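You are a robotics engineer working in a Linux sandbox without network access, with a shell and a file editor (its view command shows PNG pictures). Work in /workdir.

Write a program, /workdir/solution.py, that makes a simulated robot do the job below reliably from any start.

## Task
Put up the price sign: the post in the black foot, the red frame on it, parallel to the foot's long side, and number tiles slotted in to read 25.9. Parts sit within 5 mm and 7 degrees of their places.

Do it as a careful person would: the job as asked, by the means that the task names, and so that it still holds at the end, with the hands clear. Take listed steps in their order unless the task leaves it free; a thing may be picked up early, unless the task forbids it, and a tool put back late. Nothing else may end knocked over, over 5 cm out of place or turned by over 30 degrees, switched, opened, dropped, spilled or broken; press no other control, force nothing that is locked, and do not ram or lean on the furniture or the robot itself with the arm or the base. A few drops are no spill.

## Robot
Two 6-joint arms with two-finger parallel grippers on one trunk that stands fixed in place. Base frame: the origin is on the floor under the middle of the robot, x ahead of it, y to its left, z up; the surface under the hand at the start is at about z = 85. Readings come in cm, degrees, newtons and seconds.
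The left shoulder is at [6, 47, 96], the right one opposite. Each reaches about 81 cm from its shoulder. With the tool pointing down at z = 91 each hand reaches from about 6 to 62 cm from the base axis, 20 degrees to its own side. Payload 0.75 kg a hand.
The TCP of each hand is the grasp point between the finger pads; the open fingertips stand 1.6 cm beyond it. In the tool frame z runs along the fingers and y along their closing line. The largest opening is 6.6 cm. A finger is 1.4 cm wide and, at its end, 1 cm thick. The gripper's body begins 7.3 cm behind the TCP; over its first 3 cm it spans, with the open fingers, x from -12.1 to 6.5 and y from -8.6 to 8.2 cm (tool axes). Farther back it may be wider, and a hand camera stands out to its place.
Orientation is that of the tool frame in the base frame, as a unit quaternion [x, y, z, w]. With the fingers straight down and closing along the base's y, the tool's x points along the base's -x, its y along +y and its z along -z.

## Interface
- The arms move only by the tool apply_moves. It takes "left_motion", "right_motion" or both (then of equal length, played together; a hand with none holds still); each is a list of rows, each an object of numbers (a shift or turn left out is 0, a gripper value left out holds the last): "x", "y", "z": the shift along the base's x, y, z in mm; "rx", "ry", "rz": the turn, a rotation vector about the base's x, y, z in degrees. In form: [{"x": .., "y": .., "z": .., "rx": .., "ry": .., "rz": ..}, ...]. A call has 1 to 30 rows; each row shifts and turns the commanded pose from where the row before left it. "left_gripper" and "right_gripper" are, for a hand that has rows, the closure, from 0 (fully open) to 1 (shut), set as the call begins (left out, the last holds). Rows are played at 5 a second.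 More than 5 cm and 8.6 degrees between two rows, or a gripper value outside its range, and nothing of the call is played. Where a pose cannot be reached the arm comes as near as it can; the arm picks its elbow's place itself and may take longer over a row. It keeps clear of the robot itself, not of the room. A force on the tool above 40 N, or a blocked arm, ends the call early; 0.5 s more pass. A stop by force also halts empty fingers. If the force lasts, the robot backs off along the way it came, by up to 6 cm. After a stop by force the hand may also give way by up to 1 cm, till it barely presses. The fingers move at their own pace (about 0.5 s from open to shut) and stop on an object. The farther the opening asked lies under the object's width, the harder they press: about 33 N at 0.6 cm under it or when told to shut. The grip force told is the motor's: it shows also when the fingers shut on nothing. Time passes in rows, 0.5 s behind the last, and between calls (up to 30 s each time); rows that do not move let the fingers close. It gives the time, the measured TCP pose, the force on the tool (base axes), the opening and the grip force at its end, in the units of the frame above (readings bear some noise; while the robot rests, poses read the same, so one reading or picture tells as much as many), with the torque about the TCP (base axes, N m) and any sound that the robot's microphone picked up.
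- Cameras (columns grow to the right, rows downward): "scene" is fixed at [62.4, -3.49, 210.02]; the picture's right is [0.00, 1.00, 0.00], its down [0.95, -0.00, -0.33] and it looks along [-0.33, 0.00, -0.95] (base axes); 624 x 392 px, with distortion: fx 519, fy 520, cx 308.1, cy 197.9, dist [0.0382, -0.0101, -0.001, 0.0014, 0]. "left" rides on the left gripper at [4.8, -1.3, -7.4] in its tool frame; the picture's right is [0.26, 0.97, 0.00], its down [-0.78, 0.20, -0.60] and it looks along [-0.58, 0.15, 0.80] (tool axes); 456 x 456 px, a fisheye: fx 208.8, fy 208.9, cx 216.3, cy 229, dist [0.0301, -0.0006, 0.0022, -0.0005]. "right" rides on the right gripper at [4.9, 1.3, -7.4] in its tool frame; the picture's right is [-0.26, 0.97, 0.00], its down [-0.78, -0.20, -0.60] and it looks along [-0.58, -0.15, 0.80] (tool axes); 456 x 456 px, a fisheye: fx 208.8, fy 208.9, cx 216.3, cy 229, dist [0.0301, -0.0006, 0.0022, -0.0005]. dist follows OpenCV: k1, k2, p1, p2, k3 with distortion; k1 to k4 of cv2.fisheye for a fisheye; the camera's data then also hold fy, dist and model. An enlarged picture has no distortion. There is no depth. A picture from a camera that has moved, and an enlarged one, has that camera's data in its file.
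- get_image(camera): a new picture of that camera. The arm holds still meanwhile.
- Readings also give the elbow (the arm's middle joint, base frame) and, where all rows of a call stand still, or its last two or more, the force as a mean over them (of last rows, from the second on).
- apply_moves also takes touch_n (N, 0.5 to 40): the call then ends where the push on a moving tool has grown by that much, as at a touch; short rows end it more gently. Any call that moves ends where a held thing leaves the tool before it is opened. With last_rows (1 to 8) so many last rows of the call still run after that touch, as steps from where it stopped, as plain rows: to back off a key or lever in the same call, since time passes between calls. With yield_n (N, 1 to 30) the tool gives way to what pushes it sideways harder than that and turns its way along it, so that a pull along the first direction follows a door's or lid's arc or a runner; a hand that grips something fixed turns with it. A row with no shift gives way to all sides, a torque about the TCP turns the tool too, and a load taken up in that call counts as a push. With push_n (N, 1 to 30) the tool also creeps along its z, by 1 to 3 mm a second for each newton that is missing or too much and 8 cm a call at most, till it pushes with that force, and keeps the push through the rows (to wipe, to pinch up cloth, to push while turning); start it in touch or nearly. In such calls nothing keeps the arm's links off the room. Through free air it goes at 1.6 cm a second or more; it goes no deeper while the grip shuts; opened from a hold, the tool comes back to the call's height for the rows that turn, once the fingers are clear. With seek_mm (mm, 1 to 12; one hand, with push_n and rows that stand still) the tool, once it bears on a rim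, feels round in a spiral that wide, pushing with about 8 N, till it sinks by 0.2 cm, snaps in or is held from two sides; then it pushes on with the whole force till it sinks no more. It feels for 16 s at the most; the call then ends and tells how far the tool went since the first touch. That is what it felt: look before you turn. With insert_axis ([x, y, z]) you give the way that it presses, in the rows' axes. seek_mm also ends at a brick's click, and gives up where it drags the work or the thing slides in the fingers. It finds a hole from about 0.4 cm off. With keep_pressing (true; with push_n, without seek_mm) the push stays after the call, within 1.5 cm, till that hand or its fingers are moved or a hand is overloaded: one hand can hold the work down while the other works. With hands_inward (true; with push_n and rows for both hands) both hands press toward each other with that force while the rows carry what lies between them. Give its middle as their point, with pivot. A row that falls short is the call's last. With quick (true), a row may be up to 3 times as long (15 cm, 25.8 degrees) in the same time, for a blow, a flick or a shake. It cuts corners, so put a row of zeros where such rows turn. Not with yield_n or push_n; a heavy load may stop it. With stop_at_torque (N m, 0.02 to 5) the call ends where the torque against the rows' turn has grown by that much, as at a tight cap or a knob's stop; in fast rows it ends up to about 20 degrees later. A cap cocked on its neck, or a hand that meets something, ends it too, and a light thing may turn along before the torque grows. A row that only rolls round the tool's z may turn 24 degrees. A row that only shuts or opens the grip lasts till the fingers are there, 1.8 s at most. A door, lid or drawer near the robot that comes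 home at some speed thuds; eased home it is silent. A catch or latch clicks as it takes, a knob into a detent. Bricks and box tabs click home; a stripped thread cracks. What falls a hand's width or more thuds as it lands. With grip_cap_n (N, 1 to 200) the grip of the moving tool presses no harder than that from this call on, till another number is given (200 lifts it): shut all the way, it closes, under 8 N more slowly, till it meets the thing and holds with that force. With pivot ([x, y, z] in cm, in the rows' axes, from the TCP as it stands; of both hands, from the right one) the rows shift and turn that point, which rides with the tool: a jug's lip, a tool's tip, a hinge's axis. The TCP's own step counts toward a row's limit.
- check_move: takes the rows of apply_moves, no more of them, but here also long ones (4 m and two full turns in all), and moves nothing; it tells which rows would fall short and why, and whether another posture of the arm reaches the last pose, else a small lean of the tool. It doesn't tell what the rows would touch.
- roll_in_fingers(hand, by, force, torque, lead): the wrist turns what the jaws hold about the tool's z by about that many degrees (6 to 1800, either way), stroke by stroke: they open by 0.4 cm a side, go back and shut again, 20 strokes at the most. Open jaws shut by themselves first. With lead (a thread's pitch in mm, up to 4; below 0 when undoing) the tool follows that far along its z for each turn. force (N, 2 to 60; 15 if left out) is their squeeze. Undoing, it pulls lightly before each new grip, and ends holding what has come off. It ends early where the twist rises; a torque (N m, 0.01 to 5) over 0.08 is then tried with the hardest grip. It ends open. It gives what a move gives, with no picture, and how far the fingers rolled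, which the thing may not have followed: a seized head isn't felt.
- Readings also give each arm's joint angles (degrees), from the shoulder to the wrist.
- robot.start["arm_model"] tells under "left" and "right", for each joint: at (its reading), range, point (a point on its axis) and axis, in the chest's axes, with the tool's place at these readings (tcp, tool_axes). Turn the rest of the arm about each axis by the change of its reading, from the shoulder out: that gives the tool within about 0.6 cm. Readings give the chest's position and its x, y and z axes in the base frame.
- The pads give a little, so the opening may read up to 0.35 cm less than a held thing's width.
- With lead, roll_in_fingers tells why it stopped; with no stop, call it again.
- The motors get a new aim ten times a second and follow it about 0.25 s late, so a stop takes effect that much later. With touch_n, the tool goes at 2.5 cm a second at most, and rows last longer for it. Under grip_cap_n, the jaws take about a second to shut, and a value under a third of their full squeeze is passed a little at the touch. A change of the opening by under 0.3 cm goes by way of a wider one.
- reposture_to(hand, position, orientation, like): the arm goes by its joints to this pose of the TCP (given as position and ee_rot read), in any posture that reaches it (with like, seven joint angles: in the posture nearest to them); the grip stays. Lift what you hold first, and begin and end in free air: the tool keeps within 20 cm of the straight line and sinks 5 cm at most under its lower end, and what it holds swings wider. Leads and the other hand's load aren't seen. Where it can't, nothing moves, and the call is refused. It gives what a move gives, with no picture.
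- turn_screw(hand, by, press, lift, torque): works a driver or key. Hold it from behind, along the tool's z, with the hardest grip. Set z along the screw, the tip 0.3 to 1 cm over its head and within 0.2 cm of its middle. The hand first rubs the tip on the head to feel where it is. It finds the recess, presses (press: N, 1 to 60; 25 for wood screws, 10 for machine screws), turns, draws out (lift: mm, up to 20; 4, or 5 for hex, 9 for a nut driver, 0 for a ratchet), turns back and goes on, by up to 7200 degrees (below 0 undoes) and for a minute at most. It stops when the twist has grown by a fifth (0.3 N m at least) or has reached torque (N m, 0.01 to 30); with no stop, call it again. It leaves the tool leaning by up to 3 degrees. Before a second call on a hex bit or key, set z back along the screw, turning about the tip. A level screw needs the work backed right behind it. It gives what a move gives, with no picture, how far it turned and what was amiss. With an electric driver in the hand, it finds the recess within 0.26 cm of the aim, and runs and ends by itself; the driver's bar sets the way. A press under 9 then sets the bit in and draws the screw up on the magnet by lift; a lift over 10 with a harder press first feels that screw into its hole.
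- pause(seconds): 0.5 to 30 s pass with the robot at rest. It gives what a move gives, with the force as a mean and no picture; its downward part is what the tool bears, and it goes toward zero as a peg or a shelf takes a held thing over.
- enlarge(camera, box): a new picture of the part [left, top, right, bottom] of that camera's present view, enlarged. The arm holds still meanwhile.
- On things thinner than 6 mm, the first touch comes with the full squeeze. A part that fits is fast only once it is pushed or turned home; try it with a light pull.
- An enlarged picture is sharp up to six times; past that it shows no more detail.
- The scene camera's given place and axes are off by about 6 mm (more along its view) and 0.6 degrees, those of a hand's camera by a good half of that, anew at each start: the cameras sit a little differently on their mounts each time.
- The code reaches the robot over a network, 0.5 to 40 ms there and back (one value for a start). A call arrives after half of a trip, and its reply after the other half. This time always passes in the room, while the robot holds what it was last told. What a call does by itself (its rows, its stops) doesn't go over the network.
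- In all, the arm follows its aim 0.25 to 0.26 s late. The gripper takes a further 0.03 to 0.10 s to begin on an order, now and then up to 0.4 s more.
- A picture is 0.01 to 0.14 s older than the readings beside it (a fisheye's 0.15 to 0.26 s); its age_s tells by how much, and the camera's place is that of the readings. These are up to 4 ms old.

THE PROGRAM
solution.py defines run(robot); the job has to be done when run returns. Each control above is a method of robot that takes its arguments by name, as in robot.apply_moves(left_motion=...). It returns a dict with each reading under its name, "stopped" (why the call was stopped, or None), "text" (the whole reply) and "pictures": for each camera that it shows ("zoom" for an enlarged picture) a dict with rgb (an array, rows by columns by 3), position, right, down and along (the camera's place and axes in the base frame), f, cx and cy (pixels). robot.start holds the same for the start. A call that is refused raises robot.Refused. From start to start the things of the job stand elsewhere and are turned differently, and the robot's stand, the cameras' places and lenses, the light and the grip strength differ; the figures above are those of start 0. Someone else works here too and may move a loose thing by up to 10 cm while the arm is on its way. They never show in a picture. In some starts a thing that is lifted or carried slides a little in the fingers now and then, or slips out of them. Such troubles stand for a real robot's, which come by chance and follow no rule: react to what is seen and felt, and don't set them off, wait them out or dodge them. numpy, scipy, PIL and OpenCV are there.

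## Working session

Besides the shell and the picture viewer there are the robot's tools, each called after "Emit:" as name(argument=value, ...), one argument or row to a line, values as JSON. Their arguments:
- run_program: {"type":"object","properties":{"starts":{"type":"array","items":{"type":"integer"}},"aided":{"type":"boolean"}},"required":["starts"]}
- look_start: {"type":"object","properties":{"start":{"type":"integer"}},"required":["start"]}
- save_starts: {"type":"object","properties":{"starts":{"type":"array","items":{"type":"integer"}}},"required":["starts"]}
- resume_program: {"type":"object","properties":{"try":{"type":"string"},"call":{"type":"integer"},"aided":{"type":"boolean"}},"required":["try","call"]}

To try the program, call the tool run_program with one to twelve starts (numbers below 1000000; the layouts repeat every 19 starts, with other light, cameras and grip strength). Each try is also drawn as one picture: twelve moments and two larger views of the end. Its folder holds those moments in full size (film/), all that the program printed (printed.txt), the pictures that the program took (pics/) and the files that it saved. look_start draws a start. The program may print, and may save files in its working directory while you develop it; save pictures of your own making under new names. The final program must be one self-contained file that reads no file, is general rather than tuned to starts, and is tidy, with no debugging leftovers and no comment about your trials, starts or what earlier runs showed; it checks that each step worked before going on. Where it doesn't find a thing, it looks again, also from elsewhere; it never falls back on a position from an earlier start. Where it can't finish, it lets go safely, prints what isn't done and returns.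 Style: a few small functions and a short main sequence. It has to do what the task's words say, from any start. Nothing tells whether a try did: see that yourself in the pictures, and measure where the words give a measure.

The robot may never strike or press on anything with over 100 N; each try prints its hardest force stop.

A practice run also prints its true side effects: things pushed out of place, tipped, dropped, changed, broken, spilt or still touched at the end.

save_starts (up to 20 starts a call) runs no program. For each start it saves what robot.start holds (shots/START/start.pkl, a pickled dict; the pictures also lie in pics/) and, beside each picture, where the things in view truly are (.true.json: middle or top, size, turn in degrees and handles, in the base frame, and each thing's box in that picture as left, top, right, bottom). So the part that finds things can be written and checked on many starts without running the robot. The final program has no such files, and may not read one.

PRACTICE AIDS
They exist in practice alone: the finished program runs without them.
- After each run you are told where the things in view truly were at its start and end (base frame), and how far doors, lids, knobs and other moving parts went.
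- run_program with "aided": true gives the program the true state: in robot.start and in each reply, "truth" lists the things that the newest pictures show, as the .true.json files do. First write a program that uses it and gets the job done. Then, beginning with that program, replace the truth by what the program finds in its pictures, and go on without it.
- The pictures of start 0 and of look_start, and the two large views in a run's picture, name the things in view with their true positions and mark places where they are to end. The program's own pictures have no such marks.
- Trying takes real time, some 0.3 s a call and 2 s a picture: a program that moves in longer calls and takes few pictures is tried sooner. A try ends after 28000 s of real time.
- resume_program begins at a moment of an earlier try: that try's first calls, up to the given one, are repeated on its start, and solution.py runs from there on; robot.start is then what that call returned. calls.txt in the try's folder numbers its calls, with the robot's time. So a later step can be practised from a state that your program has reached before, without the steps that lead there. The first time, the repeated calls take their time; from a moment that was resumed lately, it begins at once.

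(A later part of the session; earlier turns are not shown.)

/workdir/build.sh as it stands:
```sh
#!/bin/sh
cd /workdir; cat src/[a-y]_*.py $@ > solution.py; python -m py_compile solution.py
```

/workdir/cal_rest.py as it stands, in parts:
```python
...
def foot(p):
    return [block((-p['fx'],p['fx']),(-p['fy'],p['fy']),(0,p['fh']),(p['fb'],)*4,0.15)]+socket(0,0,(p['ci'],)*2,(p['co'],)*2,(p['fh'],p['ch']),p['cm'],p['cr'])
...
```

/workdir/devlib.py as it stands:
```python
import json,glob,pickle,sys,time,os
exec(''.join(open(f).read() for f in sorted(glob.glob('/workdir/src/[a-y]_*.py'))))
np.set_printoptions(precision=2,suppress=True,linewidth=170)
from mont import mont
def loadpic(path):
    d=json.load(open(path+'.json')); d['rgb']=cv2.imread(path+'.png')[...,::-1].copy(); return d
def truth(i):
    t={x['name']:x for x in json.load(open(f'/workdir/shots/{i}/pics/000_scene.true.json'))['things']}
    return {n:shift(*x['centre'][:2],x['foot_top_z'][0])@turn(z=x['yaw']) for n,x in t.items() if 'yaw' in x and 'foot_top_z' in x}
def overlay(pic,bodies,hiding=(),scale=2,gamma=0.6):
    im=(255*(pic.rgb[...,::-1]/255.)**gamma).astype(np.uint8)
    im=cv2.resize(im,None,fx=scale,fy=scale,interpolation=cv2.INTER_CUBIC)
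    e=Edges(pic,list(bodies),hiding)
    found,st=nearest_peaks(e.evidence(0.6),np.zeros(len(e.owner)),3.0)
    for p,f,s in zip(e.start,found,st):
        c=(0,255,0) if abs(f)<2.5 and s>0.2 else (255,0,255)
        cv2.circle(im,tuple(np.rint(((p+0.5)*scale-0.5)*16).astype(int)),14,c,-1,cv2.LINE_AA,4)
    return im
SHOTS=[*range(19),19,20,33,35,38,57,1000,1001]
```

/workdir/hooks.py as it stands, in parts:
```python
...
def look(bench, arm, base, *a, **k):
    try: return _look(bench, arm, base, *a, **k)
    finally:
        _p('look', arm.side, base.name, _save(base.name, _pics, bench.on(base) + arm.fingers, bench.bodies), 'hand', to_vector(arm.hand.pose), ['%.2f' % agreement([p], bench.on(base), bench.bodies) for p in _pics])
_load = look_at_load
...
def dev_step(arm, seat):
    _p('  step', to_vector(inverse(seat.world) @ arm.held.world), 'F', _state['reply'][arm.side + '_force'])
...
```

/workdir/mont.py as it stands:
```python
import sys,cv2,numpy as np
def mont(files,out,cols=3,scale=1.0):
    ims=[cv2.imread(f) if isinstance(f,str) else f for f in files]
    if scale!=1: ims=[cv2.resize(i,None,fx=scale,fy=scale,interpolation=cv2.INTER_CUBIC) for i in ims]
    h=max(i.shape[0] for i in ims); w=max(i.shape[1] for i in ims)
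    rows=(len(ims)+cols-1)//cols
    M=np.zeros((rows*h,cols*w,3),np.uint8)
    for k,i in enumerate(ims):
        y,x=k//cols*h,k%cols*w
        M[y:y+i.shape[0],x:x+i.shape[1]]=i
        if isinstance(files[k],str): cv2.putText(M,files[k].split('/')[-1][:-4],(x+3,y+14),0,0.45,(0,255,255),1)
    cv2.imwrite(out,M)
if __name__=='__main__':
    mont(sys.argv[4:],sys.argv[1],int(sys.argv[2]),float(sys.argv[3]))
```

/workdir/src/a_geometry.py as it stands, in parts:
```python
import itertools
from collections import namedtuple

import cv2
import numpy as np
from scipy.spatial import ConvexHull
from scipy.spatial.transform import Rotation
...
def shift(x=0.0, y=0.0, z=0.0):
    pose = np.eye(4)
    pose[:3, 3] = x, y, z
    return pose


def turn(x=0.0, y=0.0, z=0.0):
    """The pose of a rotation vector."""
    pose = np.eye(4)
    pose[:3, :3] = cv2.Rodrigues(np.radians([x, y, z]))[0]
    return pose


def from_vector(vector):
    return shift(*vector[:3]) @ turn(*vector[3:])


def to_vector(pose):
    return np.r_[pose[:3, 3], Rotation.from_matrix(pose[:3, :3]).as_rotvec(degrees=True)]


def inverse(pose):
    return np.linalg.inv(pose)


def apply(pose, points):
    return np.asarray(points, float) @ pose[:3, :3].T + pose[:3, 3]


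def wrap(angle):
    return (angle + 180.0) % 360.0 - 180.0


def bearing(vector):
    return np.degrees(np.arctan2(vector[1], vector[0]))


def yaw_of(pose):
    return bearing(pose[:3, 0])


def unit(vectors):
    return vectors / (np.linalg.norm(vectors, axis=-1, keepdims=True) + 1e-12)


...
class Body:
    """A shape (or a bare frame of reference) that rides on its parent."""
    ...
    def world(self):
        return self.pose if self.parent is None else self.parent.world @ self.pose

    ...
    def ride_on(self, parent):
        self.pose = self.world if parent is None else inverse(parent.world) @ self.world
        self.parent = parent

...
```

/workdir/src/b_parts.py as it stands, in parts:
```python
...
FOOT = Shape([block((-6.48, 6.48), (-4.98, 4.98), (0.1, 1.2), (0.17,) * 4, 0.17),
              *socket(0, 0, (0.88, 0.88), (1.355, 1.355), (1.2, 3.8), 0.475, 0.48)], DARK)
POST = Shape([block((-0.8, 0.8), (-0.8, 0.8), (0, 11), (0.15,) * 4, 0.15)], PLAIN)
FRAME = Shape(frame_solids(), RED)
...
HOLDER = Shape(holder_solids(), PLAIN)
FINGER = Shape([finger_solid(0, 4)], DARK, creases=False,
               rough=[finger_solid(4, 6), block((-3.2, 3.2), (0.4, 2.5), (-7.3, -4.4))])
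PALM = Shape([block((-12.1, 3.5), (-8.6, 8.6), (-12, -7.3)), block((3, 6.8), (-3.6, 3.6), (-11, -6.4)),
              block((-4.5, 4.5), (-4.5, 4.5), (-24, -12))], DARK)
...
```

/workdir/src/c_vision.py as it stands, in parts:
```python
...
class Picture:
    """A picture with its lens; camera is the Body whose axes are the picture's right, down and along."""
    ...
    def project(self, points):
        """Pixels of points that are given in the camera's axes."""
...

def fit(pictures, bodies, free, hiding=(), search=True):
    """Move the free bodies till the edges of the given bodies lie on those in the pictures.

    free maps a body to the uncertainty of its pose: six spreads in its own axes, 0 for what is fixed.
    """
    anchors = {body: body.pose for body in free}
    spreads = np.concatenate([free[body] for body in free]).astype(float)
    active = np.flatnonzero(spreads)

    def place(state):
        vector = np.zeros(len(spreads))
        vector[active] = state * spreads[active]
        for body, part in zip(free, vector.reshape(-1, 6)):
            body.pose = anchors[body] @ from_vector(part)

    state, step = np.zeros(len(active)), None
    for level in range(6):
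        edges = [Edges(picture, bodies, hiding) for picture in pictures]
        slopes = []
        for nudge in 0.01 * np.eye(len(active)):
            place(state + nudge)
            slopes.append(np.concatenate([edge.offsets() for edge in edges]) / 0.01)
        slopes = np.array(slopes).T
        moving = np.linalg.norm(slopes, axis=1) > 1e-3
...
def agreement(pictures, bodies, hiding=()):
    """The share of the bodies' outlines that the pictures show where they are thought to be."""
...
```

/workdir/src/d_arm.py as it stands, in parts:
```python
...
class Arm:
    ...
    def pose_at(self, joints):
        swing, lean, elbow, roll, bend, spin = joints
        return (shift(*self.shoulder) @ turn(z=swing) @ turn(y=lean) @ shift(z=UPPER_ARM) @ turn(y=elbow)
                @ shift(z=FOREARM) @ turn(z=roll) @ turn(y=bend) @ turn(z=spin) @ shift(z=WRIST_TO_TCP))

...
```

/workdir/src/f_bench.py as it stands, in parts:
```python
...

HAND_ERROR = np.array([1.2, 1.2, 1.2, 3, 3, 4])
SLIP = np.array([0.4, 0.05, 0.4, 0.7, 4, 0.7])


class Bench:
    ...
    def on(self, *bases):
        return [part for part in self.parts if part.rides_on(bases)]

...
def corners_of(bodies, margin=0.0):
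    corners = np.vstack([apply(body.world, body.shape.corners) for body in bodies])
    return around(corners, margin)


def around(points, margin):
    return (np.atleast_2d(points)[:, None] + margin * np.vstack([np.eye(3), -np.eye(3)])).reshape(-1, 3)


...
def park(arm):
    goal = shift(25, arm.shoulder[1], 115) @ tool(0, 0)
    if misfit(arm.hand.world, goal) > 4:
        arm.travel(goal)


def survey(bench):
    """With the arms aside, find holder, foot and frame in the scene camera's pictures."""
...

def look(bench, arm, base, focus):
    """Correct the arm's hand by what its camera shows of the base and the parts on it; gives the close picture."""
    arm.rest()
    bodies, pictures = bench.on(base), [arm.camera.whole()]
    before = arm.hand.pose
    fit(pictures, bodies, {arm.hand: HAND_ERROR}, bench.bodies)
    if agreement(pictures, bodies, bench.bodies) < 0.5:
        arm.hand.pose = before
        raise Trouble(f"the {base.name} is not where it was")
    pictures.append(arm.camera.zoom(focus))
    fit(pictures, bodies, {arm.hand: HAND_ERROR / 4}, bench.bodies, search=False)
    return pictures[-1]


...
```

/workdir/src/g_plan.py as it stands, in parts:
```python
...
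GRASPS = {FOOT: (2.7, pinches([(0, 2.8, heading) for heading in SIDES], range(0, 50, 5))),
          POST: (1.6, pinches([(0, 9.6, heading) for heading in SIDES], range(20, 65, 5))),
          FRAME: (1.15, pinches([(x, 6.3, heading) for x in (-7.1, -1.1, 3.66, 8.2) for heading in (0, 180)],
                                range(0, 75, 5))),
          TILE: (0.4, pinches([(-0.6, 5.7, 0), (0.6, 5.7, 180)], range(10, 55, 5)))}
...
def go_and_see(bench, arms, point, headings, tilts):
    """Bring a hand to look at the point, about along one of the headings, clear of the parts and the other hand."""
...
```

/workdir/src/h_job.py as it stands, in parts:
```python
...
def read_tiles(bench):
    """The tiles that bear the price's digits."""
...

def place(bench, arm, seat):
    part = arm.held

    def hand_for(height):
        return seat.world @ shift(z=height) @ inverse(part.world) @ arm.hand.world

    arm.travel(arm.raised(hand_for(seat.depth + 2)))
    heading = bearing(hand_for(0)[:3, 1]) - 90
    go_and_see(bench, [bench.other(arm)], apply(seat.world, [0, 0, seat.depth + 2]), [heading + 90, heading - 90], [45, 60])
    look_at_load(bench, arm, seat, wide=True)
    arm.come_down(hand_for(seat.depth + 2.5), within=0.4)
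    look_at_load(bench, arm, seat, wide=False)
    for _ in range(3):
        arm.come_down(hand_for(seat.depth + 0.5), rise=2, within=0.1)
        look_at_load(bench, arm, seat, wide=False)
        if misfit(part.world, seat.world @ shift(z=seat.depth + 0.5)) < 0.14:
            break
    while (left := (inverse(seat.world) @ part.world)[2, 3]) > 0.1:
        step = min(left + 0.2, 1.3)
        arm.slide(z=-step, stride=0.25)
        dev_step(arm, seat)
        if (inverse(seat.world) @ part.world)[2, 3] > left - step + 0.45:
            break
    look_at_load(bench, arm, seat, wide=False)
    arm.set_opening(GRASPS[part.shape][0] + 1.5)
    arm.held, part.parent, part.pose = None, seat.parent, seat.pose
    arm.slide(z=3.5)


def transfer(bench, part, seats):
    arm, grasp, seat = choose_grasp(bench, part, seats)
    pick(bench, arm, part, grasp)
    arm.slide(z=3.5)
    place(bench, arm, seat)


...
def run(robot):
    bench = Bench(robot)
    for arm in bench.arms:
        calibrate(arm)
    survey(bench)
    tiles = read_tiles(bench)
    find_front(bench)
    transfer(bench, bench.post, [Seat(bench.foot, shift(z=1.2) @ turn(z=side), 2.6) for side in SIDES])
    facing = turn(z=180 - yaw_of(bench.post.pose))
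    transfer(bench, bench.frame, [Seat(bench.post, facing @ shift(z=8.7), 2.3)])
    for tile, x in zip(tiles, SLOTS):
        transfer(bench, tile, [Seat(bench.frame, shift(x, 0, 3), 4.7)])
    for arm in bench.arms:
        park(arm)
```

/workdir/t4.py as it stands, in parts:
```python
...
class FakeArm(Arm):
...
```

View /workdir/start0/pics/000_scene.png

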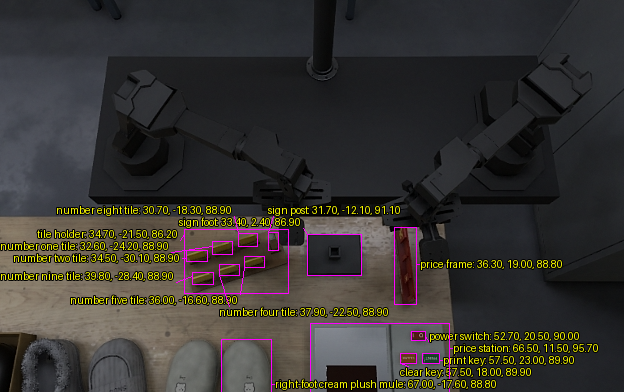

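```bash
cd /workdir; cat > t5.py <<'EOF'
from t4 import *
def twist_matrix(arm,q):
    base=arm.pose_at(q); 
    return np.array([to_vector(inverse(base)@arm.pose_at(q+0.01*e))/0.01 for e in np.eye(6)]).T
for st in (3,7):
    res=pickle.load(open(f'tmp/res{st}.pkl','rb'))
    for side in ('left','right'):
        arm=FakeArm(side); R=[(v,a,h) for v,a,h in res if v['side']==side and a>0.6]
        print('start',st,side,len(R),'agreements',np.array([a for v,a,h in res if v['side']==side]))
        Y=np.array([to_vector(h) for v,a,h in R])
        W=np.array([1/0.3]*3+[1/0.6]*3)
        def design(v,kind):
            q=v['q']; J=twist_matrix(arm,q); Rw=v['reading'][:3,:3]
            cols=[J]; pri=[[1,1,1,3,3,4]]
            if 'w' in kind: cols.append(np.vstack([Rw.T,np.zeros((3,3))])); pri.append([.5,.5,.5])
            if 't' in kind: cols.append(np.eye(6)); pri.append([.5,.5,.5,1,1,1])
            if 'b' in kind: cols.append(J*v['way']); pri.append([.5]*6)
            if 'g' in kind:
                # gravity torque of hand weight about each joint
                com=shift(z=-12)
                p0=(arm.pose_at(q)@com)[2,3]; tq=np.array([((arm.pose_at(q+0.01*e)@com)[2,3]-p0)/0.01*57.3 for e in np.eye(6)])
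                cols.append(J*tq/np.array([50,40,30,8,8,3])); pri.append([1.5]*6)
            if 's' in kind: cols.append(J*(q-[0,40,90,0,70,0])/60); pri.append([1]*6)
            return np.hstack(cols),np.concatenate(pri)
        for kind in ('','w','wt','wtb','wtg','wts','wtbg','wtbgs'):
            A=[design(v,kind)[0] for v,a,h in R]; pri=design(R[0][0],kind)[1]
            def solve(idx):
                M=np.vstack([A[i]*W[:,None] for i in idx]); y=np.concatenate([Y[i]*W for i in idx])
                return np.linalg.solve(M.T@M+np.diag(1/pri**2),M.T@y)
            x=solve(range(len(R)))
            loo=np.array([Y[i]-A[i]@solve([j for j in range(len(R)) if j!=i]) for i in range(len(R))])
            print('  %-6s'%kind,'loo rms',np.sqrt((loo**2).mean(0)),'x',x if kind in('w','wt','wtb','wtg','wts') else '')
        print('  raw rms',np.sqrt((Y**2).mean(0)))
EOF
python t5.py
```

```text
start 3 left 12 agreements [0.81 0.78 0.82 0.93 0.81 0.76 0.78 0.8  0.75 0.76 0.52 0.6  0.82 0.74]
         loo rms [0.28 0.2  0.42 0.54 0.36 0.4 ] x 
  w      loo rms [0.15 0.11 0.33 0.25 0.34 0.37] x [ 1.7   0.02 -0.21 -4.   -0.74 -1.61 -0.89  0.21  0.55]
  wt     loo rms [0.1  0.1  0.33 0.19 0.39 0.37] x [ 1.3  -0.1  -0.15 -4.07 -0.56 -1.79 -0.42  0.21  0.32  0.13 -0.08 -0.31 -0.43 -0.08 -0.11]
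  wtb    loo rms [0.15 0.1  0.37 0.19 0.36 0.41] x [ 1.27 -0.09 -0.19 -4.07 -0.48 -1.8  -0.4   0.23  0.32  0.14 -0.09 -0.3  -0.47 -0.12 -0.11 -0.03  0.   -0.05 -0.13  0.01 -0.08]
  wtg    loo rms [0.1  0.09 0.33 0.2  0.41 0.33] x [ 1.27 -0.5  -0.12 -4.07 -0.54 -1.82 -0.38  0.2   0.37  0.11 -0.08 -0.3  -0.45 -0.19 -0.11  0.   -0.31 -0.08 -0.28  0.1   0.  ]
  wts    loo rms [0.08 0.09 0.33 0.22 0.41 0.36] x [ 1.51 -0.28  0.02 -4.07 -0.38 -1.85 -0.3   0.17  0.26  0.11 -0.08 -0.25 -0.48 -0.13 -0.12  0.32  0.35  0.09 -0.16  0.14 -0.04]
  wtbg   loo rms [0.13 0.1  0.36 0.23 0.39 0.36] x 
  wtbgs  loo rms [0.12 0.11 0.39 0.28 0.37 0.4 ] x 
  raw rms [0.54 0.35 1.01 1.64 3.11 4.52]
start 3 right 11 agreements [0.64 0.78 0.93 0.85 0.57 0.84 0.95 0.51 0.81 0.48 0.77 0.96 0.94 0.81]
         loo rms [0.3  0.3  0.33 0.55 0.82 0.28] x 
  w      loo rms [0.26 0.16 0.22 0.52 0.81 0.29] x [ 2.07  0.4  -0.26 -7.19  1.67 -3.14  0.33  0.54  0.13]
  wt     loo rms [0.28 0.18 0.21 0.73 0.86 0.34] x [ 2.07  0.25 -0.25 -7.06  1.62 -2.96  0.32  0.49 -0.15 -0.15 -0.01 -0.14  0.06  0.41 -0.18]
  wtb    loo rms [0.28 0.17 0.23 0.78 0.88 0.36] x [ 2.13  0.34 -0.21 -7.09  1.47 -2.9   0.27  0.45 -0.11 -0.15 -0.04 -0.16  0.08  0.42 -0.18 -0.1   0.04 -0.04  0.07 -0.02  0.01]
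  wtg    loo rms [0.28 0.19 0.22 0.73 0.81 0.31] x [ 2.15 -0.26 -0.52 -7.22  1.55 -2.84  0.33  0.47 -0.22 -0.11 -0.02 -0.16 -0.01  0.6  -0.18  0.   -0.49 -0.25  0.79 -0.02  0.  ]
  wts    loo rms [0.29 0.18 0.22 0.75 0.87 0.27] x [ 2.05  0.2  -0.09 -7.21  1.56 -2.83  0.38  0.51 -0.17 -0.12 -0.02 -0.14 -0.02  0.53 -0.18  0.16  0.23 -0.11  0.58 -0.25  0.14]
  wtbg   loo rms [0.27 0.17 0.24 0.76 0.84 0.34] x 
  wtbgs  loo rms [0.27 0.2  0.24 0.79 0.91 0.28] x 
  raw rms [0.77 0.58 0.73 4.25 5.28 7.11]
start 7 left 14 agreements [0.94 0.85 0.94 0.88 0.95 0.95 0.95 0.91 0.87 0.91 0.89 0.97 0.92 0.93]
         loo rms [0.16 0.22 0.17 0.57 0.59 0.3 ] x 
  w      loo rms [0.12 0.16 0.11 0.37 0.38 0.25] x [ 0.51  0.24  0.29 -0.02 -0.86  2.85 -0.56 -0.25  0.68]
  wt     loo rms [0.09 0.15 0.09 0.36 0.3  0.26] x [ 0.23  0.24  0.08 -0.16 -0.76  2.52 -0.35 -0.17  0.29 -0.05  0.04 -0.32 -0.32  0.3   0.16]
  wtb    loo rms [0.1  0.15 0.1  0.36 0.27 0.24] x [ 0.21  0.19  0.11 -0.16 -0.72  2.52 -0.29 -0.19  0.28 -0.04  0.02 -0.33 -0.36  0.29  0.16 -0.03 -0.05  0.03 -0.09  0.02 -0.02]
  wtg    loo rms [0.08 0.15 0.09 0.36 0.31 0.26] x [ 0.23  0.05  0.15 -0.17 -0.76  2.52 -0.34 -0.17  0.29 -0.04  0.04 -0.32 -0.33  0.31  0.16  0.   -0.17  0.08  0.01 -0.01  0.  ]
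  wts    loo rms [0.09 0.15 0.09 0.34 0.31 0.28] x [ 0.13  0.16  0.13 -0.22 -0.78  2.56 -0.31 -0.22  0.25 -0.03  0.04 -0.35 -0.37  0.34  0.16 -0.12  0.05 -0.14 -0.03  0.08 -0.03]
  wtbg   loo rms [0.1  0.15 0.1  0.36 0.3  0.24] x 
  wtbgs  loo rms [0.1  0.17 0.1  0.35 0.3  0.24] x 
  raw rms [0.27 0.27 0.36 0.73 0.28 2.41]
start 7 right 14 agreements [0.72 0.95 0.84 0.93 0.84 0.8  0.93 0.92 0.84 0.76 0.77 0.69 0.78 0.79]
         loo rms [0.31 0.3  0.2  1.04 0.36 0.38] x 
  w      loo rms [0.15 0.23 0.21 0.58 0.35 0.23] x [ 0.67 -0.1  -0.39 -2.28 -2.45  0.41 -1.07  0.27 -0.23]
  wt     loo rms [0.15 0.18 0.19 0.49 0.33 0.24] x [ 1.09 -0.34 -0.23 -2.15 -2.4   0.69 -0.64  0.06 -0.23  0.16  0.17 -0.01  0.56  0.14  0.04]
  wtb    loo rms [0.17 0.14 0.21 0.5  0.3  0.26] x [ 1.03 -0.29 -0.45 -2.1  -2.34  0.61 -0.69  0.09 -0.25  0.18  0.15 -0.    0.56  0.13  0.04 -0.1   0.09  0.06 -0.11 -0.02 -0.1 ]
  wtg    loo rms [0.12 0.17 0.18 0.46 0.31 0.28] x [ 1.03  0.32  0.04 -2.1  -2.33  0.61 -0.66  0.05 -0.16  0.13  0.2   0.03  0.59 -0.02  0.04 -0.    0.57  0.33 -0.51  0.13 -0.  ]
  wts    loo rms [0.13 0.17 0.19 0.47 0.32 0.29] x [ 0.75 -0.57 -0.28 -2.14 -2.11  0.58 -0.61  0.14 -0.22  0.1   0.19  0.08  0.53 -0.09  0.04  0.37 -0.33 -0.06 -0.54 -0.02 -0.01]
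  wtbg   loo rms [0.12 0.13 0.19 0.5  0.28 0.28] x 
  wtbgs  loo rms [0.11 0.13 0.19 0.49 0.29 0.29] x 
  raw rms [0.49 0.97 0.63 2.55 2.35 1.02]
```

```bash
cd /workdir; mkdir -p old; cp -r src old/src1; cat > src/d_arm.py <<'EOF'


# ---------------------------------------------------------------- the arms

UPPER_ARM, FOREARM, WRIST_TO_TCP, FULL_OPENING = 30.58, 30.0, 20.0, 6.6
FRICTION = np.array([0.3, 0.65, 0.4, 0.2, 0.25, 0.3])  # degrees by which friction holds each joint back
ERRORS = np.array([1.2, 0.6, 0.6, 3.5, 2, 2.5] + [0.7, 0.7, 0.3] + [0.2, 0.2, 0.3, 0.4, 0.4, 0.4])  # joints, base, tool
SCATTER = np.array([0.3, 0.3, 0.3, 0.6, 0.6, 0.6])  # what those errors leave unexplained
EASE = (1, 0.8, 0.6, 0.42, 0.28, 0.17, 0.09, 0.04, 0.01, 0, 0)
TRAVEL_HEIGHT = 107.5


class Trouble(Exception):
    """A step did not work."""


def tool(heading, tilt):
    """Fingers down, raised by tilt towards the heading; the camera is on the side that they point away from."""
    return turn(z=heading) @ turn(y=180 - tilt)


def forward(joints):
    """The tool's pose from the shoulder, for swing, lean and elbow, then the wrist's roll, bend and spin."""
    swing, lean, elbow, roll, bend, spin = joints
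    return (turn(z=swing) @ turn(y=lean) @ shift(z=UPPER_ARM) @ turn(y=elbow) @ shift(z=FOREARM)
            @ turn(z=roll) @ turn(y=bend) @ turn(z=spin) @ shift(z=WRIST_TO_TCP))


def wrist_of(poses):
    return poses[..., :3, 3] - WRIST_TO_TCP * poses[..., :3, 2]


def backward(poses):
    """The joint angles for one or many tool poses from the shoulder."""
    x, y, z = wrist_of(poses).T
    elbow = np.arccos(np.clip((x * x + y * y + z * z - UPPER_ARM ** 2 - FOREARM ** 2) / (2 * UPPER_ARM * FOREARM), -1, 1))
    lean = np.arctan2(np.hypot(x, y), z) - np.arctan2(FOREARM * np.sin(elbow), UPPER_ARM + FOREARM * np.cos(elbow))
    swing = np.arctan2(y, x)
    m = Rotation.from_euler("ZY", np.stack([swing, lean + elbow], -1)).inv().as_matrix() @ poses[..., :3, :3]
    return np.degrees(np.stack([swing, lean, elbow, np.arctan2(m[..., 1, 2], m[..., 0, 2]),
                                np.arccos(np.clip(m[..., 2, 2], -1, 1)), np.arctan2(m[..., 2, 1], -m[..., 2, 0])], -1))


def finger_poses(opening):
    return [shift(x=0.3) @ turn(z=angle) @ shift(y=max(opening, 0.0) / 2) for angle in (0, 180)]


def misfit(pose, goal):
    """How far a pose is from a goal, in cm; height counts less, and a degree as 0.05 cm."""
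    return np.linalg.norm(np.r_[(pose - goal)[:3, 3] * [1, 1, 0.3], 0.05 * to_vector(inverse(goal) @ pose)[3:]])


def camera_pose(data):
    pose = shift(*data["position"])
    pose[:3, :3] = Rotation.from_matrix(np.array([data["right"], data["down"], data["along"]]).T).as_matrix()
    return pose


def zoom_box(picture, points):
    """The box of a whole picture whose enlargement shows the points."""
    local = apply(inverse(picture.camera.world), points)
    flat = np.clip(local[:, :2] / np.maximum(local[:, 2:], 0.1), -1.7, 1.7)
    half = max(np.ptp(flat, axis=0).max() / 2, picture.size[0] / picture.focal[0] / 12)
    middle = (flat.min(axis=0) + flat.max(axis=0)) / 2
    pixels = picture.project(np.array([[*(middle + half * np.array(signs)), 1]
                                       for signs in itertools.product((-1, 1), (-1, 1))]))
    low = np.clip([pixels[:2, 0].max(), pixels[::2, 1].max()], 0, picture.size - 30)
    high = np.clip([pixels[2:, 0].min(), pixels[1::2, 1].min()], low + 30, picture.size)
    return [int(value) for value in (*low, *high)]


class Camera(Body):
    """A camera whose place, on its parent, can be corrected by fitting."""

    def __init__(self, robot, name, parent=None):
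        super().__init__(name, pose=camera_pose(robot.start["pictures"][name]))
        self.ride_on(parent)
        self.robot, self.first = robot, Picture(robot.start["pictures"][name], self)

    def whole(self):
        return Picture(self.robot.get_image(camera=self.name)["pictures"][self.name], self)

    def zoom(self, points):
        return Picture(self.robot.enlarge(camera=self.name, box=zoom_box(self.first, points))["pictures"]["zoom"], self)


class Arm:
    """An arm that learns the errors of its readings.

    model is the tool as the joints and the learnt errors give it, hand is the tool as the camera last found it,
    and grip carries what is held.
    """

    def __init__(self, robot, side):
        self.robot, self.side = robot, side
        self.shoulder = shift(6, 47 if side == "left" else -47, 96)
        self.errors, self.covariance = np.zeros(len(ERRORS)), np.diag(ERRORS ** 2)
        self.model = Body("model")
        self.hand = Body("hand", PALM, self.model)
        self.grip = Body("grip", None, self.hand)
        self.fingers = [Body("finger", FINGER, self.hand) for _ in range(2)]
        self.bodies, self.held = [self.hand, *self.fingers], None
        self.read(robot.start)
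        self.aims, self.way = self.joints, np.zeros(6)
        self.camera = Camera(robot, side, self.hand)

    def read(self, reply):
        pose = shift(*reply[self.side + "_position"])
        pose[:3, :3] = Rotation.from_quat(reply[self.side + "_ee_rot"]).as_matrix()
        self.joints, self.opening = backward(inverse(self.shoulder) @ pose), reply[self.side + "_gripper_width"]
        self.model.pose = self.pose_at(self.joints, self.errors)
        for finger, finger_pose in zip(self.fingers, finger_poses(self.opening)):
            finger.pose = finger_pose

    def pose_at(self, joints, errors):
        return shift(*errors[6:9]) @ self.shoulder @ forward(joints + errors[:6]) @ from_vector(errors[9:])

    def from_shoulder(self, poses):
        return (inverse(shift(*self.errors[6:9]) @ self.shoulder) @ np.asarray(poses)
                @ inverse(from_vector(self.errors[9:]) @ self.hand.pose))

    def joints_for(self, poses):
        return backward(self.from_shoulder(poses)) - self.errors[:6]

    def slopes(self):
        """How the hand moves, in its own axes, with each of the errors."""
        return np.array([to_vector(inverse(self.model.pose) @ self.pose_at(self.joints, self.errors + nudge)) / 0.01
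                         for nudge in 0.01 * np.eye(len(ERRORS))]).T

    def doubt(self):
        """The covariance of the hand's pose, in its own axes."""
        slopes = self.slopes()
        return slopes @ self.covariance @ slopes.T + np.diag(SCATTER ** 2)

    def learn(self):
        """Put what the camera has found down to the errors (a Kalman step)."""
        found, slopes = self.hand.world, self.slopes()
        gain = self.covariance @ slopes.T @ inverse(self.doubt())
        self.errors = self.errors + gain @ to_vector(self.hand.pose)
        self.covariance = self.covariance - gain @ slopes @ self.covariance
        self.model.pose = self.pose_at(self.joints, self.errors)
        self.hand.pose = inverse(self.model.pose) @ found

    def strain(self, poses):
        """0 for hand poses that are easy, 1 at the edge of what the arm does well."""
        span = np.linalg.norm(wrist_of(self.from_shoulder(poses)), axis=-1)
        swing, lean, _, roll, bend, spin = self.joints_for(poses).T
        return np.max([0 * span, (span - 50) / 9, (32 - span) / 10, (lean - 60) / 17, (35 - bend) / 20,
                       (bend - 100) / 20, (np.abs(roll) - 110) / 55, (np.abs(spin) - 130) / 35,
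                       (np.abs(swing) - 75) / 20], axis=0)

    def play(self, path, stride=4.0):
        """Lead the joints' aims along a path and let the arm come to rest."""
        rows = []
        for aims in path:
            start, end = forward(self.aims), forward(aims)
            step = np.r_[(end - start)[:3, 3], to_vector(end @ inverse(start))[3:]]
            count = int(max(np.linalg.norm(step[:3]) / stride, np.linalg.norm(step[3:]) / 8)) + 1
            rows += [dict(zip(("x", "y", "z", "rx", "ry", "rz"), (step * [10, 10, 10, 1, 1, 1] / count).tolist()))] * count
            self.aims, self.way = aims, np.clip(self.way + wrap(aims - self.aims) / FRICTION, -1, 1)
        rows += [{"x": 0.0}] * 2
        for first in range(0, len(rows), 30):
            reply = self.robot.apply_moves(**{self.side + "_motion": rows[first:first + 30]})
            self.read(reply)
            if reply["stopped"]:
                self.aims = self.joints
                raise Trouble(f"the {self.side} arm stopped: {reply['stopped']}")

    def rest(self):
        self.read(self.robot.pause(seconds=0.5))

    def set_opening(self, opening):
        closure = float(np.clip(1 - opening / FULL_OPENING, 0, 1))
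        self.read(self.robot.apply_moves(**{self.side + "_motion": [{"x": 0.0}] * 3, self.side + "_gripper": closure}))

    def raised(self, pose):
        """The hand pose lifted till it and its load clear everything, and drawn in as far as the reach asks."""
        bodies = self.bodies + ([self.held] if self.held else [])
        lowest = min(apply(pose @ inverse(self.hand.world) @ body.world, body.shape.corners)[:, 2].min()
                     for body in bodies)
        pose = shift(z=max(0.0, TRAVEL_HEIGHT - lowest)) @ pose
        wrist = wrist_of(self.from_shoulder(pose))
        excess = max(0.0, np.hypot(*wrist[:2]) - np.sqrt(max(58.5 ** 2 - wrist[2] ** 2, 400)))
        return shift(*(-excess * unit(wrist[:2]))) @ pose

    def travel(self, goal):
        """Bring the hand to the goal by a way that leads over everything."""
        start = self.joints_for(self.raised(self.hand.world))
        self.hand.pose = np.eye(4)
        end = self.joints_for(self.raised(goal))
        way = [self.raised(self.pose_at(joints, self.errors))
               for joints in np.linspace(start, end, int(np.abs(end - start).max() / 5) + 2)]
        self.play(self.joints_for(way + [goal]))

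    def lead(self, way):
        """By how much the joints' aims have to lead them once they move the given way."""
        return wrap(self.aims - self.joints) + (way - self.way) * FRICTION

    def come_down(self, goal, rise=1.0, within=0.2, tries=8):
        """Come down on a goal nearby from rise above it, again and again till it is met.

        Each joint takes a run-up the same way, so friction holds it back alike and a miss can be added to its aim.
        """
        path = self.joints_for([shift(z=rise * part) @ goal for part in EASE])
        way = np.where(wrap(path[-1] - path[0]) < 0, -1, 1)
        run_up = [path[0] - part * way * (2 * FRICTION + 0.4) for part in (1, 1, 0.6, 0.3)]
        lead = self.lead(way)
        for _ in range(tries):
            self.slide(z=max(0.0, goal[2, 3] + rise - self.hand.world[2, 3]), stride=1.0)
            self.play(np.vstack([run_up, path]) + lead, stride=2.0)
            if misfit(self.hand.world, goal) < within:
                break
            lead += 0.8 * wrap(path[-1] - self.joints)

    def slide(self, x=0.0, y=0.0, z=0.0, stride=0.5):
        """Move the hand in a straight line; joints that turn back first take up their friction."""
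        count = int(np.ceil(np.linalg.norm([x, y, z]) / stride))
        if count:
            path = self.joints_for([shift(*point) @ self.hand.world
                                    for point in np.linspace([0, 0, 0], [x, y, z], count + 1)])
            change = wrap(path[min(2, count)] - path[0])
            self.play(path + self.lead(np.where(np.abs(change) > 0.1, np.sign(change), self.way)))
EOF
python - <<'EOF'
import re
s=open('/workdir/src/c_vision.py').read()
old=s[s.index('def fit('):s.index('    state, step = np.zeros(len(active)), None')]
new='''def fit(pictures, bodies, free, hiding=(), search=True):
    """Move the free bodies till the edges of the given bodies lie on those in the pictures.

    free maps a body to the uncertainty of its pose in its own axes: a covariance, or six spreads (0 for what is fixed).
    """
    anchors = {body: body.pose for body in free}
    basis = block_diag(*(np.linalg.cholesky(doubt) if np.ndim(doubt) == 2 else np.diag(doubt) for doubt in free.values()))
    basis = basis[:, basis.any(axis=0)]

    def place(state):
        for body, part in zip(free, (basis @ state).reshape(-1, 6)):
            body.pose = anchors[body] @ from_vector(part)

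    size = basis.shape[1]
'''
s=s.replace(old,new).replace('len(active)','size')
open('/workdir/src/c_vision.py','w').write(s)
s=open('/workdir/src/a_geometry.py').read()
s=s.replace('from collections import namedtuple\n','').replace('from scipy.spatial import ConvexHull','from scipy.linalg import block_diag\nfrom scipy.spatial import ConvexHull')
open('/workdir/src/a_geometry.py','w').write(s)
EOF
grep -n "shoulder" src/[e-h]*.py
```

```text
src/f_bench.py:43:    goal = shift(25, arm.shoulder[1], 115) @ tool(0, 0)
```

```bash
cd /workdir; python - <<'EOF'
s=open('src/f_bench.py').read()
s=s.replace("HAND_ERROR = np.array([1.2, 1.2, 1.2, 3, 3, 4])\n","")
s=s.replace("SLIP = np.array([0.4, 0.05, 0.4, 0.7, 4, 0.7])\n","SLIP = np.array([0.4, 0.05, 0.4, 0.7, 4, 0.7])\nPLAY = {POST: [0.03, 0.03, 0, 1, 1, 0], FRAME: [0.03, 0.03, 0, 1, 1, 2]}\n")
s=s.replace("arm.shoulder[1], 115","arm.shoulder[1, 3], 115")
s=s[:s.index('def look(bench')]+'''def locate(bench, arm, base):
    """Correct the arm's hand by a whole picture of the base and what lies round it."""
    picture, bodies = arm.camera.whole(), bench.on(base)
    expected, doubt, found = arm.hand.pose, arm.doubt(), []
    standing = [part for part in bench.parts if part.root in bench.parts]
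    for start in [np.zeros(6), *np.random.default_rng(0).multivariate_normal(np.zeros(6), doubt, 4)]:
        arm.hand.pose = expected @ from_vector(start)
        fit([picture], standing, {arm.hand: doubt}, bench.bodies)
        fit([picture], bodies, {arm.hand: SCATTER}, bench.bodies)
        found.append((agreement([picture], bodies, bench.bodies), arm.hand.pose))
        if found[-1][0] > 0.75:
            break
    share, arm.hand.pose = max(found, key=lambda pair: pair[0])
    if share < 0.5:
        arm.hand.pose = expected
        raise Trouble(f"the {base.name} is not where it was")
    return picture


def look(bench, arm, base, focus):
    """Locate the hand, then refine it by a close picture of the focus, which is returned."""
    arm.rest()
    pictures = [locate(bench, arm, base), arm.camera.zoom(focus)]
    fit(pictures, bench.on(base), {arm.hand: SCATTER}, bench.bodies, search=False)
    return pictures[-1]


def look_at_load(bench, arm, seat):
    """Find with both hands' cameras how the held part lies to its seat."""
    watcher, part = bench.other(arm), arm.held
    base = bench.on(seat.root)
    arm.rest()
    other, own = locate(bench, watcher, seat.root), arm.camera.whole()
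    fit([own], [part], {arm.grip: SLIP}, bench.bodies)
    fit([own, other], [*base, part, *arm.fingers], {arm.hand: arm.doubt()}, bench.bodies)
    focus = np.vstack([around(apply(seat.world, [0, 0, seat.depth]), 3.5), corners_of([part], 0.5)])
    pictures = [own, other, arm.camera.zoom(focus), watcher.camera.zoom(focus)]
    loose = {body: PLAY[body.shape] for body in base if body.shape in PLAY}
    fit(pictures, [*base, part], {arm.hand: SCATTER, watcher.hand: SCATTER, arm.grip: SLIP / 2, **loose},
        bench.bodies, search=False)
    return pictures
'''
open('src/f_bench.py','w').write(s)
s=open('src/d_arm.py').read()
s=s.replace('''        self.hand.pose = np.eye(4)
        end =''','''        self.learn()
        end =''')
s=s.replace('''        found, slopes = self.hand.world, self.slopes()
        gain = self.covariance @ slopes.T @ inverse(self.doubt())
        self.errors = self.errors + gain @ to_vector(self.hand.pose)
        self.covariance = self.covariance - gain @ slopes @ self.covariance
        self.model.pose = self.pose_at(self.joints, self.errors)
        self.hand.pose = inverse(self.model.pose) @ found
''','''        miss, slopes = to_vector(self.hand.pose), self.slopes()
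        if miss.any():
            gain = self.covariance @ slopes.T @ inverse(self.doubt())
            self.errors = self.errors + gain @ miss
            self.covariance = self.covariance - gain @ slopes @ self.covariance
            self.model.pose, self.hand.pose = self.pose_at(self.joints, self.errors), np.eye(4)
''').replace('"""Put what the camera has found down to the errors (a Kalman step)."""','"""Put what the camera has found, if it has looked, down to the errors (a Kalman step)."""')
open('src/d_arm.py','w').write(s)
s=open('src/h_job.py').read()
a=s.index('def place('); b=s.index('def transfer(')
s=s[:a]+'''def place(bench, arm, seat):
    part = arm.held

    def hand_for(height):
        return seat.world @ shift(z=height) @ inverse(part.world) @ arm.hand.world

    arm.travel(hand_for(seat.depth + 3.5))
    heading = bearing(hand_for(0)[:3, 1]) - 90
    go_and_see(bench, [bench.other(arm)], apply(seat.world, [0, 0, seat.depth + 1]), [heading + 90, heading - 90], [45, 60])
    look_at_load(bench, arm, seat)
    for _ in range(3):
        arm.come_down(hand_for(seat.depth + 0.5), rise=2, within=0.1)
        look_at_load(bench, arm, seat)
        if misfit(part.world, seat.world @ shift(z=seat.depth + 0.5)) < 0.14:
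            break
    while (left := (inverse(seat.world) @ part.world)[2, 3]) > -0.1:
        step = min(left + 0.5, 1.3)
        arm.slide(z=-step, stride=0.25)
        dev_step(arm, seat)
        if (inverse(seat.world) @ part.world)[2, 3] > left - step + 0.45:
            break
    look_at_load(bench, arm, seat)
    if (inverse(seat.world) @ part.world)[2, 3] > 0.5:
        raise Trouble(f"the {part.name} does not go in")
    arm.set_opening(GRASPS[part.shape][0] + 1.5)
    arm.held, part.parent, part.pose = None, seat.parent, seat.pose
    arm.slide(z=3.5)


'''+s[b:]
s=s.replace('''    survey(bench)
    tiles = read_tiles(bench)''','''    survey(bench)
    for arm in bench.arms:
        go_and_see(bench, [arm], bench.foot.world[:3, 3], [bearing((bench.foot.world - arm.shoulder)[:3, 3])], [30])
        look(bench, arm, bench.foot, corners_of([bench.foot], 2))
        park(arm)
    tiles = read_tiles(bench)''')
open('src/h_job.py','w').write(s)
s=open('hooks.py').read()
s=s.replace("'hand', to_vector(arm.hand.pose), [","'hand', to_vector(arm.hand.pose), 'sd', np.sqrt(np.diag(arm.doubt())).round(1).tolist(), [")
open('hooks.py','w').write(s)
EOF
./build.sh hooks.py
```

```text
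(no output)
```

Emit:
run_program(
  starts=[0],
  aided=true,
)

```text
start 0: the program ran to its end; ended at 97 s after 47 calls; force stops 0; side effects: sign post is still touched; sign post does not stay where it was left; picture: runs/017_start0/film.png
truly, at the start (base frame, cm): sign foot middle [33.4, 2.4, 86.9], turned 90.0 degrees; sign post middle [31.7, -12.1, 91.1], turned -72.0 degrees; price frame middle [36.3, 19.0, 88.8], turned 3.0 degrees; number two tile middle [34.5, -30.1, 88.9], turned -72.0 degrees; number five tile middle [36.0, -16.6, 88.9], turned -72.0 degrees; number nine tile middle [39.8, -28.4, 88.9], turned -72.0 degrees; number eight tile middle [30.7, -18.3, 88.9], turned -72.0 degrees; number one tile middle [32.6, -24.2, 88.9], turned -72.0 degrees; number four tile middle [37.9, -22.5, 88.9], turned -72.0 degrees; tile holder middle [34.7, -21.5, 86.2], turned -72.0 degrees; power switch middle [52.7, 20.5, 90.0], turned to 10.0 degrees (shut -10.0, open 10.0); clear key middle [57.5, 18.0, 89.9], slid to -0.0 (shut 0.0, open 0.3); print key middle [57.5, 23.0, 89.9], slid to -0.0 (shut 0.0, open 0.3); price station middle [66.5, 11.5, 95.7], turned -90.0 degrees; left bench drawer middle [42.2, -21.2, 69.1], slid to 0.0 (shut 0.0, open 38.0); right-foot cream plush mule middle [67.0, -17.6, 88.8], turned -87.0 degrees
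truly, at the end (base frame, cm): sign foot middle [33.4, 2.4, 86.9], turned 90.0 degrees; sign post middle [33.1, 2.3, 98.1], turned 1.0 degrees; price frame middle [36.3, 19.0, 88.8], turned 3.0 degrees; number two tile middle [34.5, -30.1, 88.9], turned -72.0 degrees; number five tile middle [36.0, -16.6, 88.9], turned -72.0 degrees; number nine tile middle [39.8, -28.4, 88.9], turned -72.0 degrees; number eight tile middle [30.7, -18.3, 88.9], turned -72.0 degrees; number four tile middle [37.9, -22.5, 88.9], turned -72.0 degrees; tile holder middle [34.6, -21.5, 86.2], turned -72.0 degrees; power switch middle [52.7, 20.5, 90.0], turned to 10.0 degrees (shut -10.0, open 10.0); number one tile middle [32.6, -24.2, 88.9], turned -72.0 degrees; clear key middle [57.5, 18.0, 89.9], slid to -0.0 (shut 0.0, open 0.3); print key middle [57.5, 23.0, 89.9], slid to -0.0 (shut 0.0, open 0.3); price station middle [66.5, 11.5, 95.7], turned -90.0 degrees; right-foot cream plush mule middle [67.0, -17.6, 88.8], turned -87.0 degrees
truly, parts that move: power switch turns from -10 (shut) to 10 (open) degrees: 10 at the start, 10 to 10 on the way, 10 at the end; clear key slides from 0 (shut) to 3 (open) mm: -0 at the start, -0 to -0 on the way, -0 at the end; print key slides from 0 (shut) to 3 (open) mm: -0 at the start, -0 to -0 on the way, -0 at the end; left bench drawer slides from 0 (shut) to 380 (open) mm: 0 at the start, 0 to 0 on the way, 0 at the end; printer lid turns from 0 (shut) to 105 (open) degrees: -0 at the start, -0 to -0 on the way, -0 at the end
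TROUBLE there is no place to look from
```

```bash
cd /workdir; cat > tmp/t.py <<'EOF'
import sys; sys.path.insert(0,'/workdir')
from devlib import *
for i in range(19):
    th=json.load(open(f'/workdir/shots/{i}/pics/000_scene.true.json'))['things']; T=truth(i)
    hold=T['tile holder']@shift(z=0); 
    bs=[Body('f',FOOT,pose=T['sign foot']),Body('f',FRAME,pose=T['price frame']),Body('h',HOLDER,pose=hold)]
    c=corners_of(bs)
    s='%2d x %.0f..%.0f y %.0f..%.0f'%(i,c[:,0].min(),c[:,0].max(),c[:,1].min(),c[:,1].max())
    s+=' foot (%.0f,%.0f,%.0f) frame (%.0f,%.0f,%.0f) holder (%.0f,%.0f,%.0f)'%tuple(v for b in bs for v in (*b.pose[:2,3],yaw_of(b.pose)))
    for t in th:
        if 'size' in t and not any(w in t['name'] for w in ('sign','tile','frame')):
            p=shift(*t['centre'])@turn(z=t['yaw']); k=apply(p,np.array(list(itertools.product((-.5,.5),repeat=3)))*t['size'])
            s+=' | %s x%.0f y%.0f..%.0f z%.0f'%(t['name'].split()[-1],k[:,0].min(),k[:,1].min(),k[:,1].max(),k[:,2].max())
    print(s)
EOF
python tmp/t.py; ls runs/017_start0/film | head -20
```

```text
 0 x 27..45 y -34..21 foot (33,2,90) frame (36,19,3) holder (35,-22,-72) | station x50 y-4..26 z106 | mule x53 y-24..-11 z93
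 1 x 26..47 y -39..28 foot (39,-1,47) frame (39,19,-80) holder (32,-26,-85) | mule x53 y-24..-11 z93 | mule x53 y-36..-24 z92
 2 x 32..46 y -37..29 foot (39,0,86) frame (39,22,-47) holder (38,-25,-82) | station x50 y1..32 z106 | mule x53 y-19..-6 z93
 3 x 27..49 y -49..13 foot (35,-8,-164) frame (40,8,28) holder (42,-36,-101) | mule x53 y-34..-21 z93 | mule x53 y-46..-34 z92 | station x50 y-14..16 z106
 4 x 26..45 y -37..23 foot (36,0,-17) frame (36,19,19) holder (35,-24,-63) | mule x53 y-24..-11 z93
 5 x 25..45 y -41..12 foot (32,-2,173) frame (43,3,-91) holder (39,-29,-86) | station x50 y-9..22 z106
 6 x 29..50 y -29..32 foot (38,8,69) frame (37,26,149) holder (39,-17,-57) | mule x53 y-14..-1 z93
 7 x 24..48 y -40..11 foot (32,4,-27) frame (45,-2,-102) holder (39,-27,-97) | mule x53 y-29..-16 z93 | station x50 y-9..22 z106
 8 x 36..58 y -31..25 foot (46,6,84) frame (49,22,168) holder (41,-19,-87)
 9 x 25..47 y -32..16 foot (32,8,-79) frame (44,3,-102) holder (39,-20,-68) | mule x53 y-26..-14 z92 | mule x53 y-14..-1 z93
10 x 28..46 y -35..23 foot (38,2,145) frame (38,21,4) holder (34,-23,-85) | station x50 y1..32 z106 | mule x53 y-19..-6 z93
00_0s.png
01_9s.png
02_14s.png
03_20s.png
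04_35s.png
05_43s.png
06_56s.png
07_61s.png
08_74s.png
09_81s.png
10_97s.png
11_97s.pngTraceback (most recent call last):
  File "/workdir/tmp/t.py", line 5, in <module>
    hold=T['tile holder']@shift(z=0);
         ~^^^^^^^^^^^^^^^
KeyError: 'tile holder'
```

View /workdir/runs/017_start0/film.png

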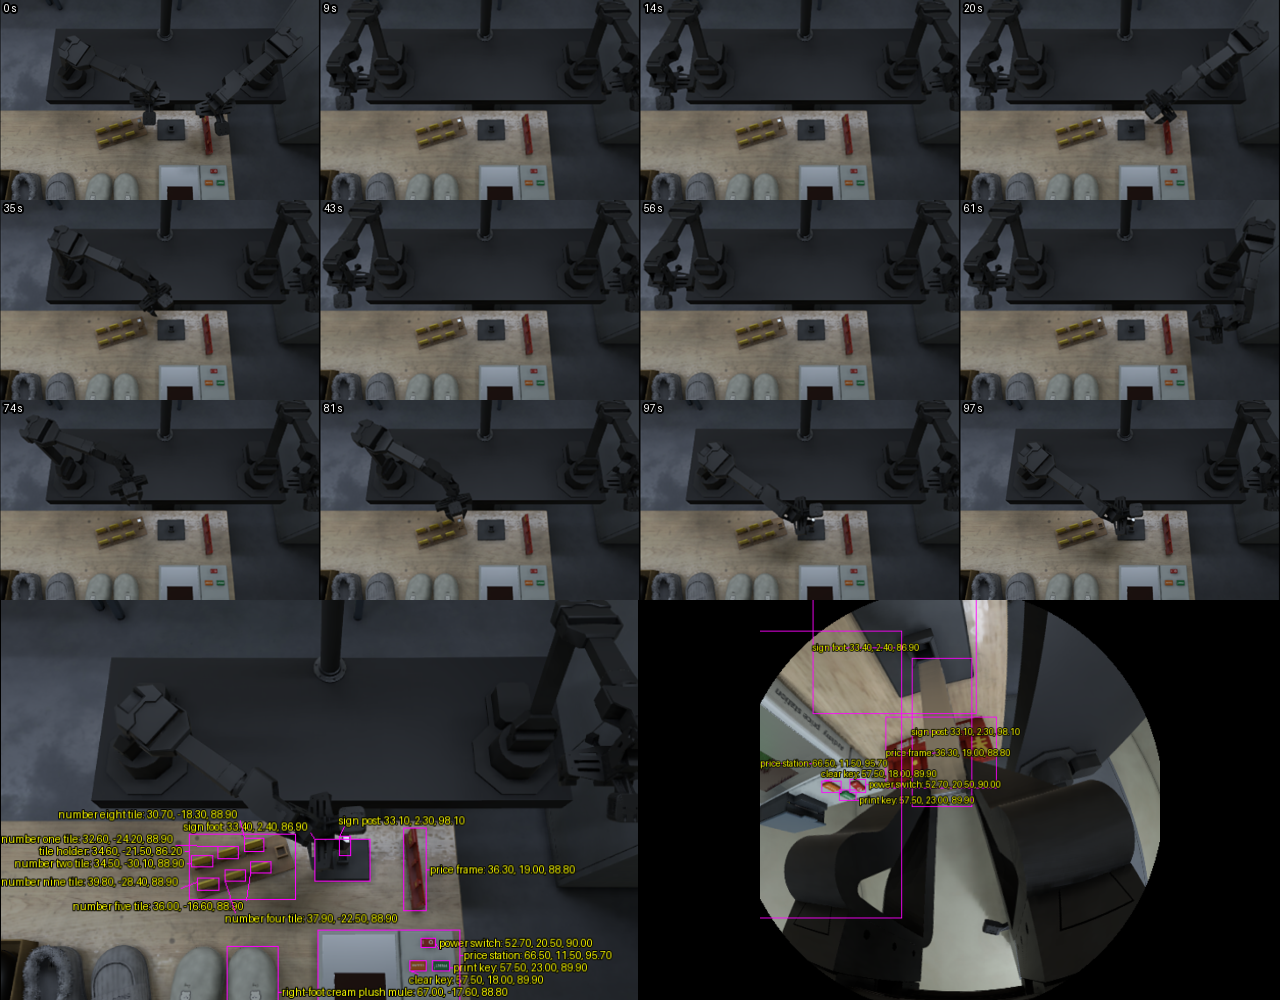

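```bash
cd /workdir; cat runs/017_start0/log.txt; sed -i "s/hold=T\['tile holder'\]@shift(z=0); /hold=T['sign post']@shift(9.9,0,-0.6)/" tmp/t.py; python tmp/t.py | tail -8 | cut -c1-220
```

```text
[2 0s] mount left [-0.29  0.31 -0.37  0.09 -0.02 -0.53] ['1.00', '1.00'] o01
[4 0s] mount right [-0.07  0.09  0.64 -0.35  0.06  0.21] ['0.97', '0.94'] o02
[15 20s] look left foot o03 hand [ 0.53  1.02 -0.19 -0.82  1.13 -8.00] sd [1.1, 1.5, 0.8, 2.5, 2.3, 3.8] ['0.89', '0.50']
[21 36s] look right foot o04 hand [-0.77  0.29  0.85  0.82 -0.55 -0.83] sd [1.2, 1.5, 0.8, 2.6, 2.5, 3.6] ['0.71', '0.63']
[27 50s] look right holder o05 hand [ 0.16  0.08 -0.22  0.12  0.45 -0.07] sd [0.5, 0.4, 0.4, 0.9, 1.0, 0.9] ['0.89', '0.84']
[33 62s] look left frame o06 hand [-0.34  0.63 -0.30  0.52  1.82 -0.95] sd [0.5, 0.5, 0.4, 1.0, 1.3, 1.0] ['0.83', '0.51']
[34 68s] GRASP post right [0.00 0.00 9.60] heading 90 tilt 35 effort 0.32
[35 70s]   opening right 3.80 -> 3.81
[39 76s] look right holder o07 hand [ 0.05  0.05 -0.11  0.09  0.08 -0.12] sd [0.4, 0.4, 0.4, 0.7, 0.7, 0.7] ['0.93', '0.88']
[40 81s]   down right calls 1 [-0.01 -0.20 -0.08] 0.20
[43 82s] look right holder o08 hand [ 0.05  0.06 -0.11  0.03  0.09 -0.14] sd [0.4, 0.4, 0.4, 0.7, 0.7, 0.7] ['0.93', '0.96']
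[44 88s]   down right calls 1 [0.03 0.02 0.10] 0.05
[45 89s]   opening right 0.00 -> 1.47
[47 97s] TROUBLE there is no place to look from
11 x 39..57 y -45..19 foot (46,-7,97) frame (47,14,149) holder (49,-33,-106)
12 x 35..59 y -48..7 foot (42,-8,-101) frame (46,6,-179) holder (53,-36,-96)
13 x 30..45 y -29..29 foot (38,5,170) frame (37,22,-45) holder (38,-16,-78) | station x50 y6..36 z106 | mule x53 y-14..-1 z93
14 x 36..57 y -27..20 foot (49,10,154) frame (38,12,86) holder (45,-15,-105)
15 x 36..52 y -34..27 foot (43,0,164) frame (46,19,-122) holder (43,-22,-82)
16 x 40..58 y -39..25 foot (50,0,33) frame (49,20,24) holder (47,-27,-98)
17 x 28..50 y -35..16 foot (38,1,-6) frame (37,15,-177) holder (43,-22,-103) | mule x53 y-19..-6 z93 | mule x53 y-31..-19 z92
18 x 30..47 y -35..29 foot (37,1,-178) frame (39,25,-162) holder (39,-23,-83) | station x50 y1..32 z106
```

```bash
cd /workdir; python mont.py tmp/m.png 1 0.8 runs/017_start0/o03*.jpg runs/017_start0/o06*.jpg
```

```text
(no output)
```

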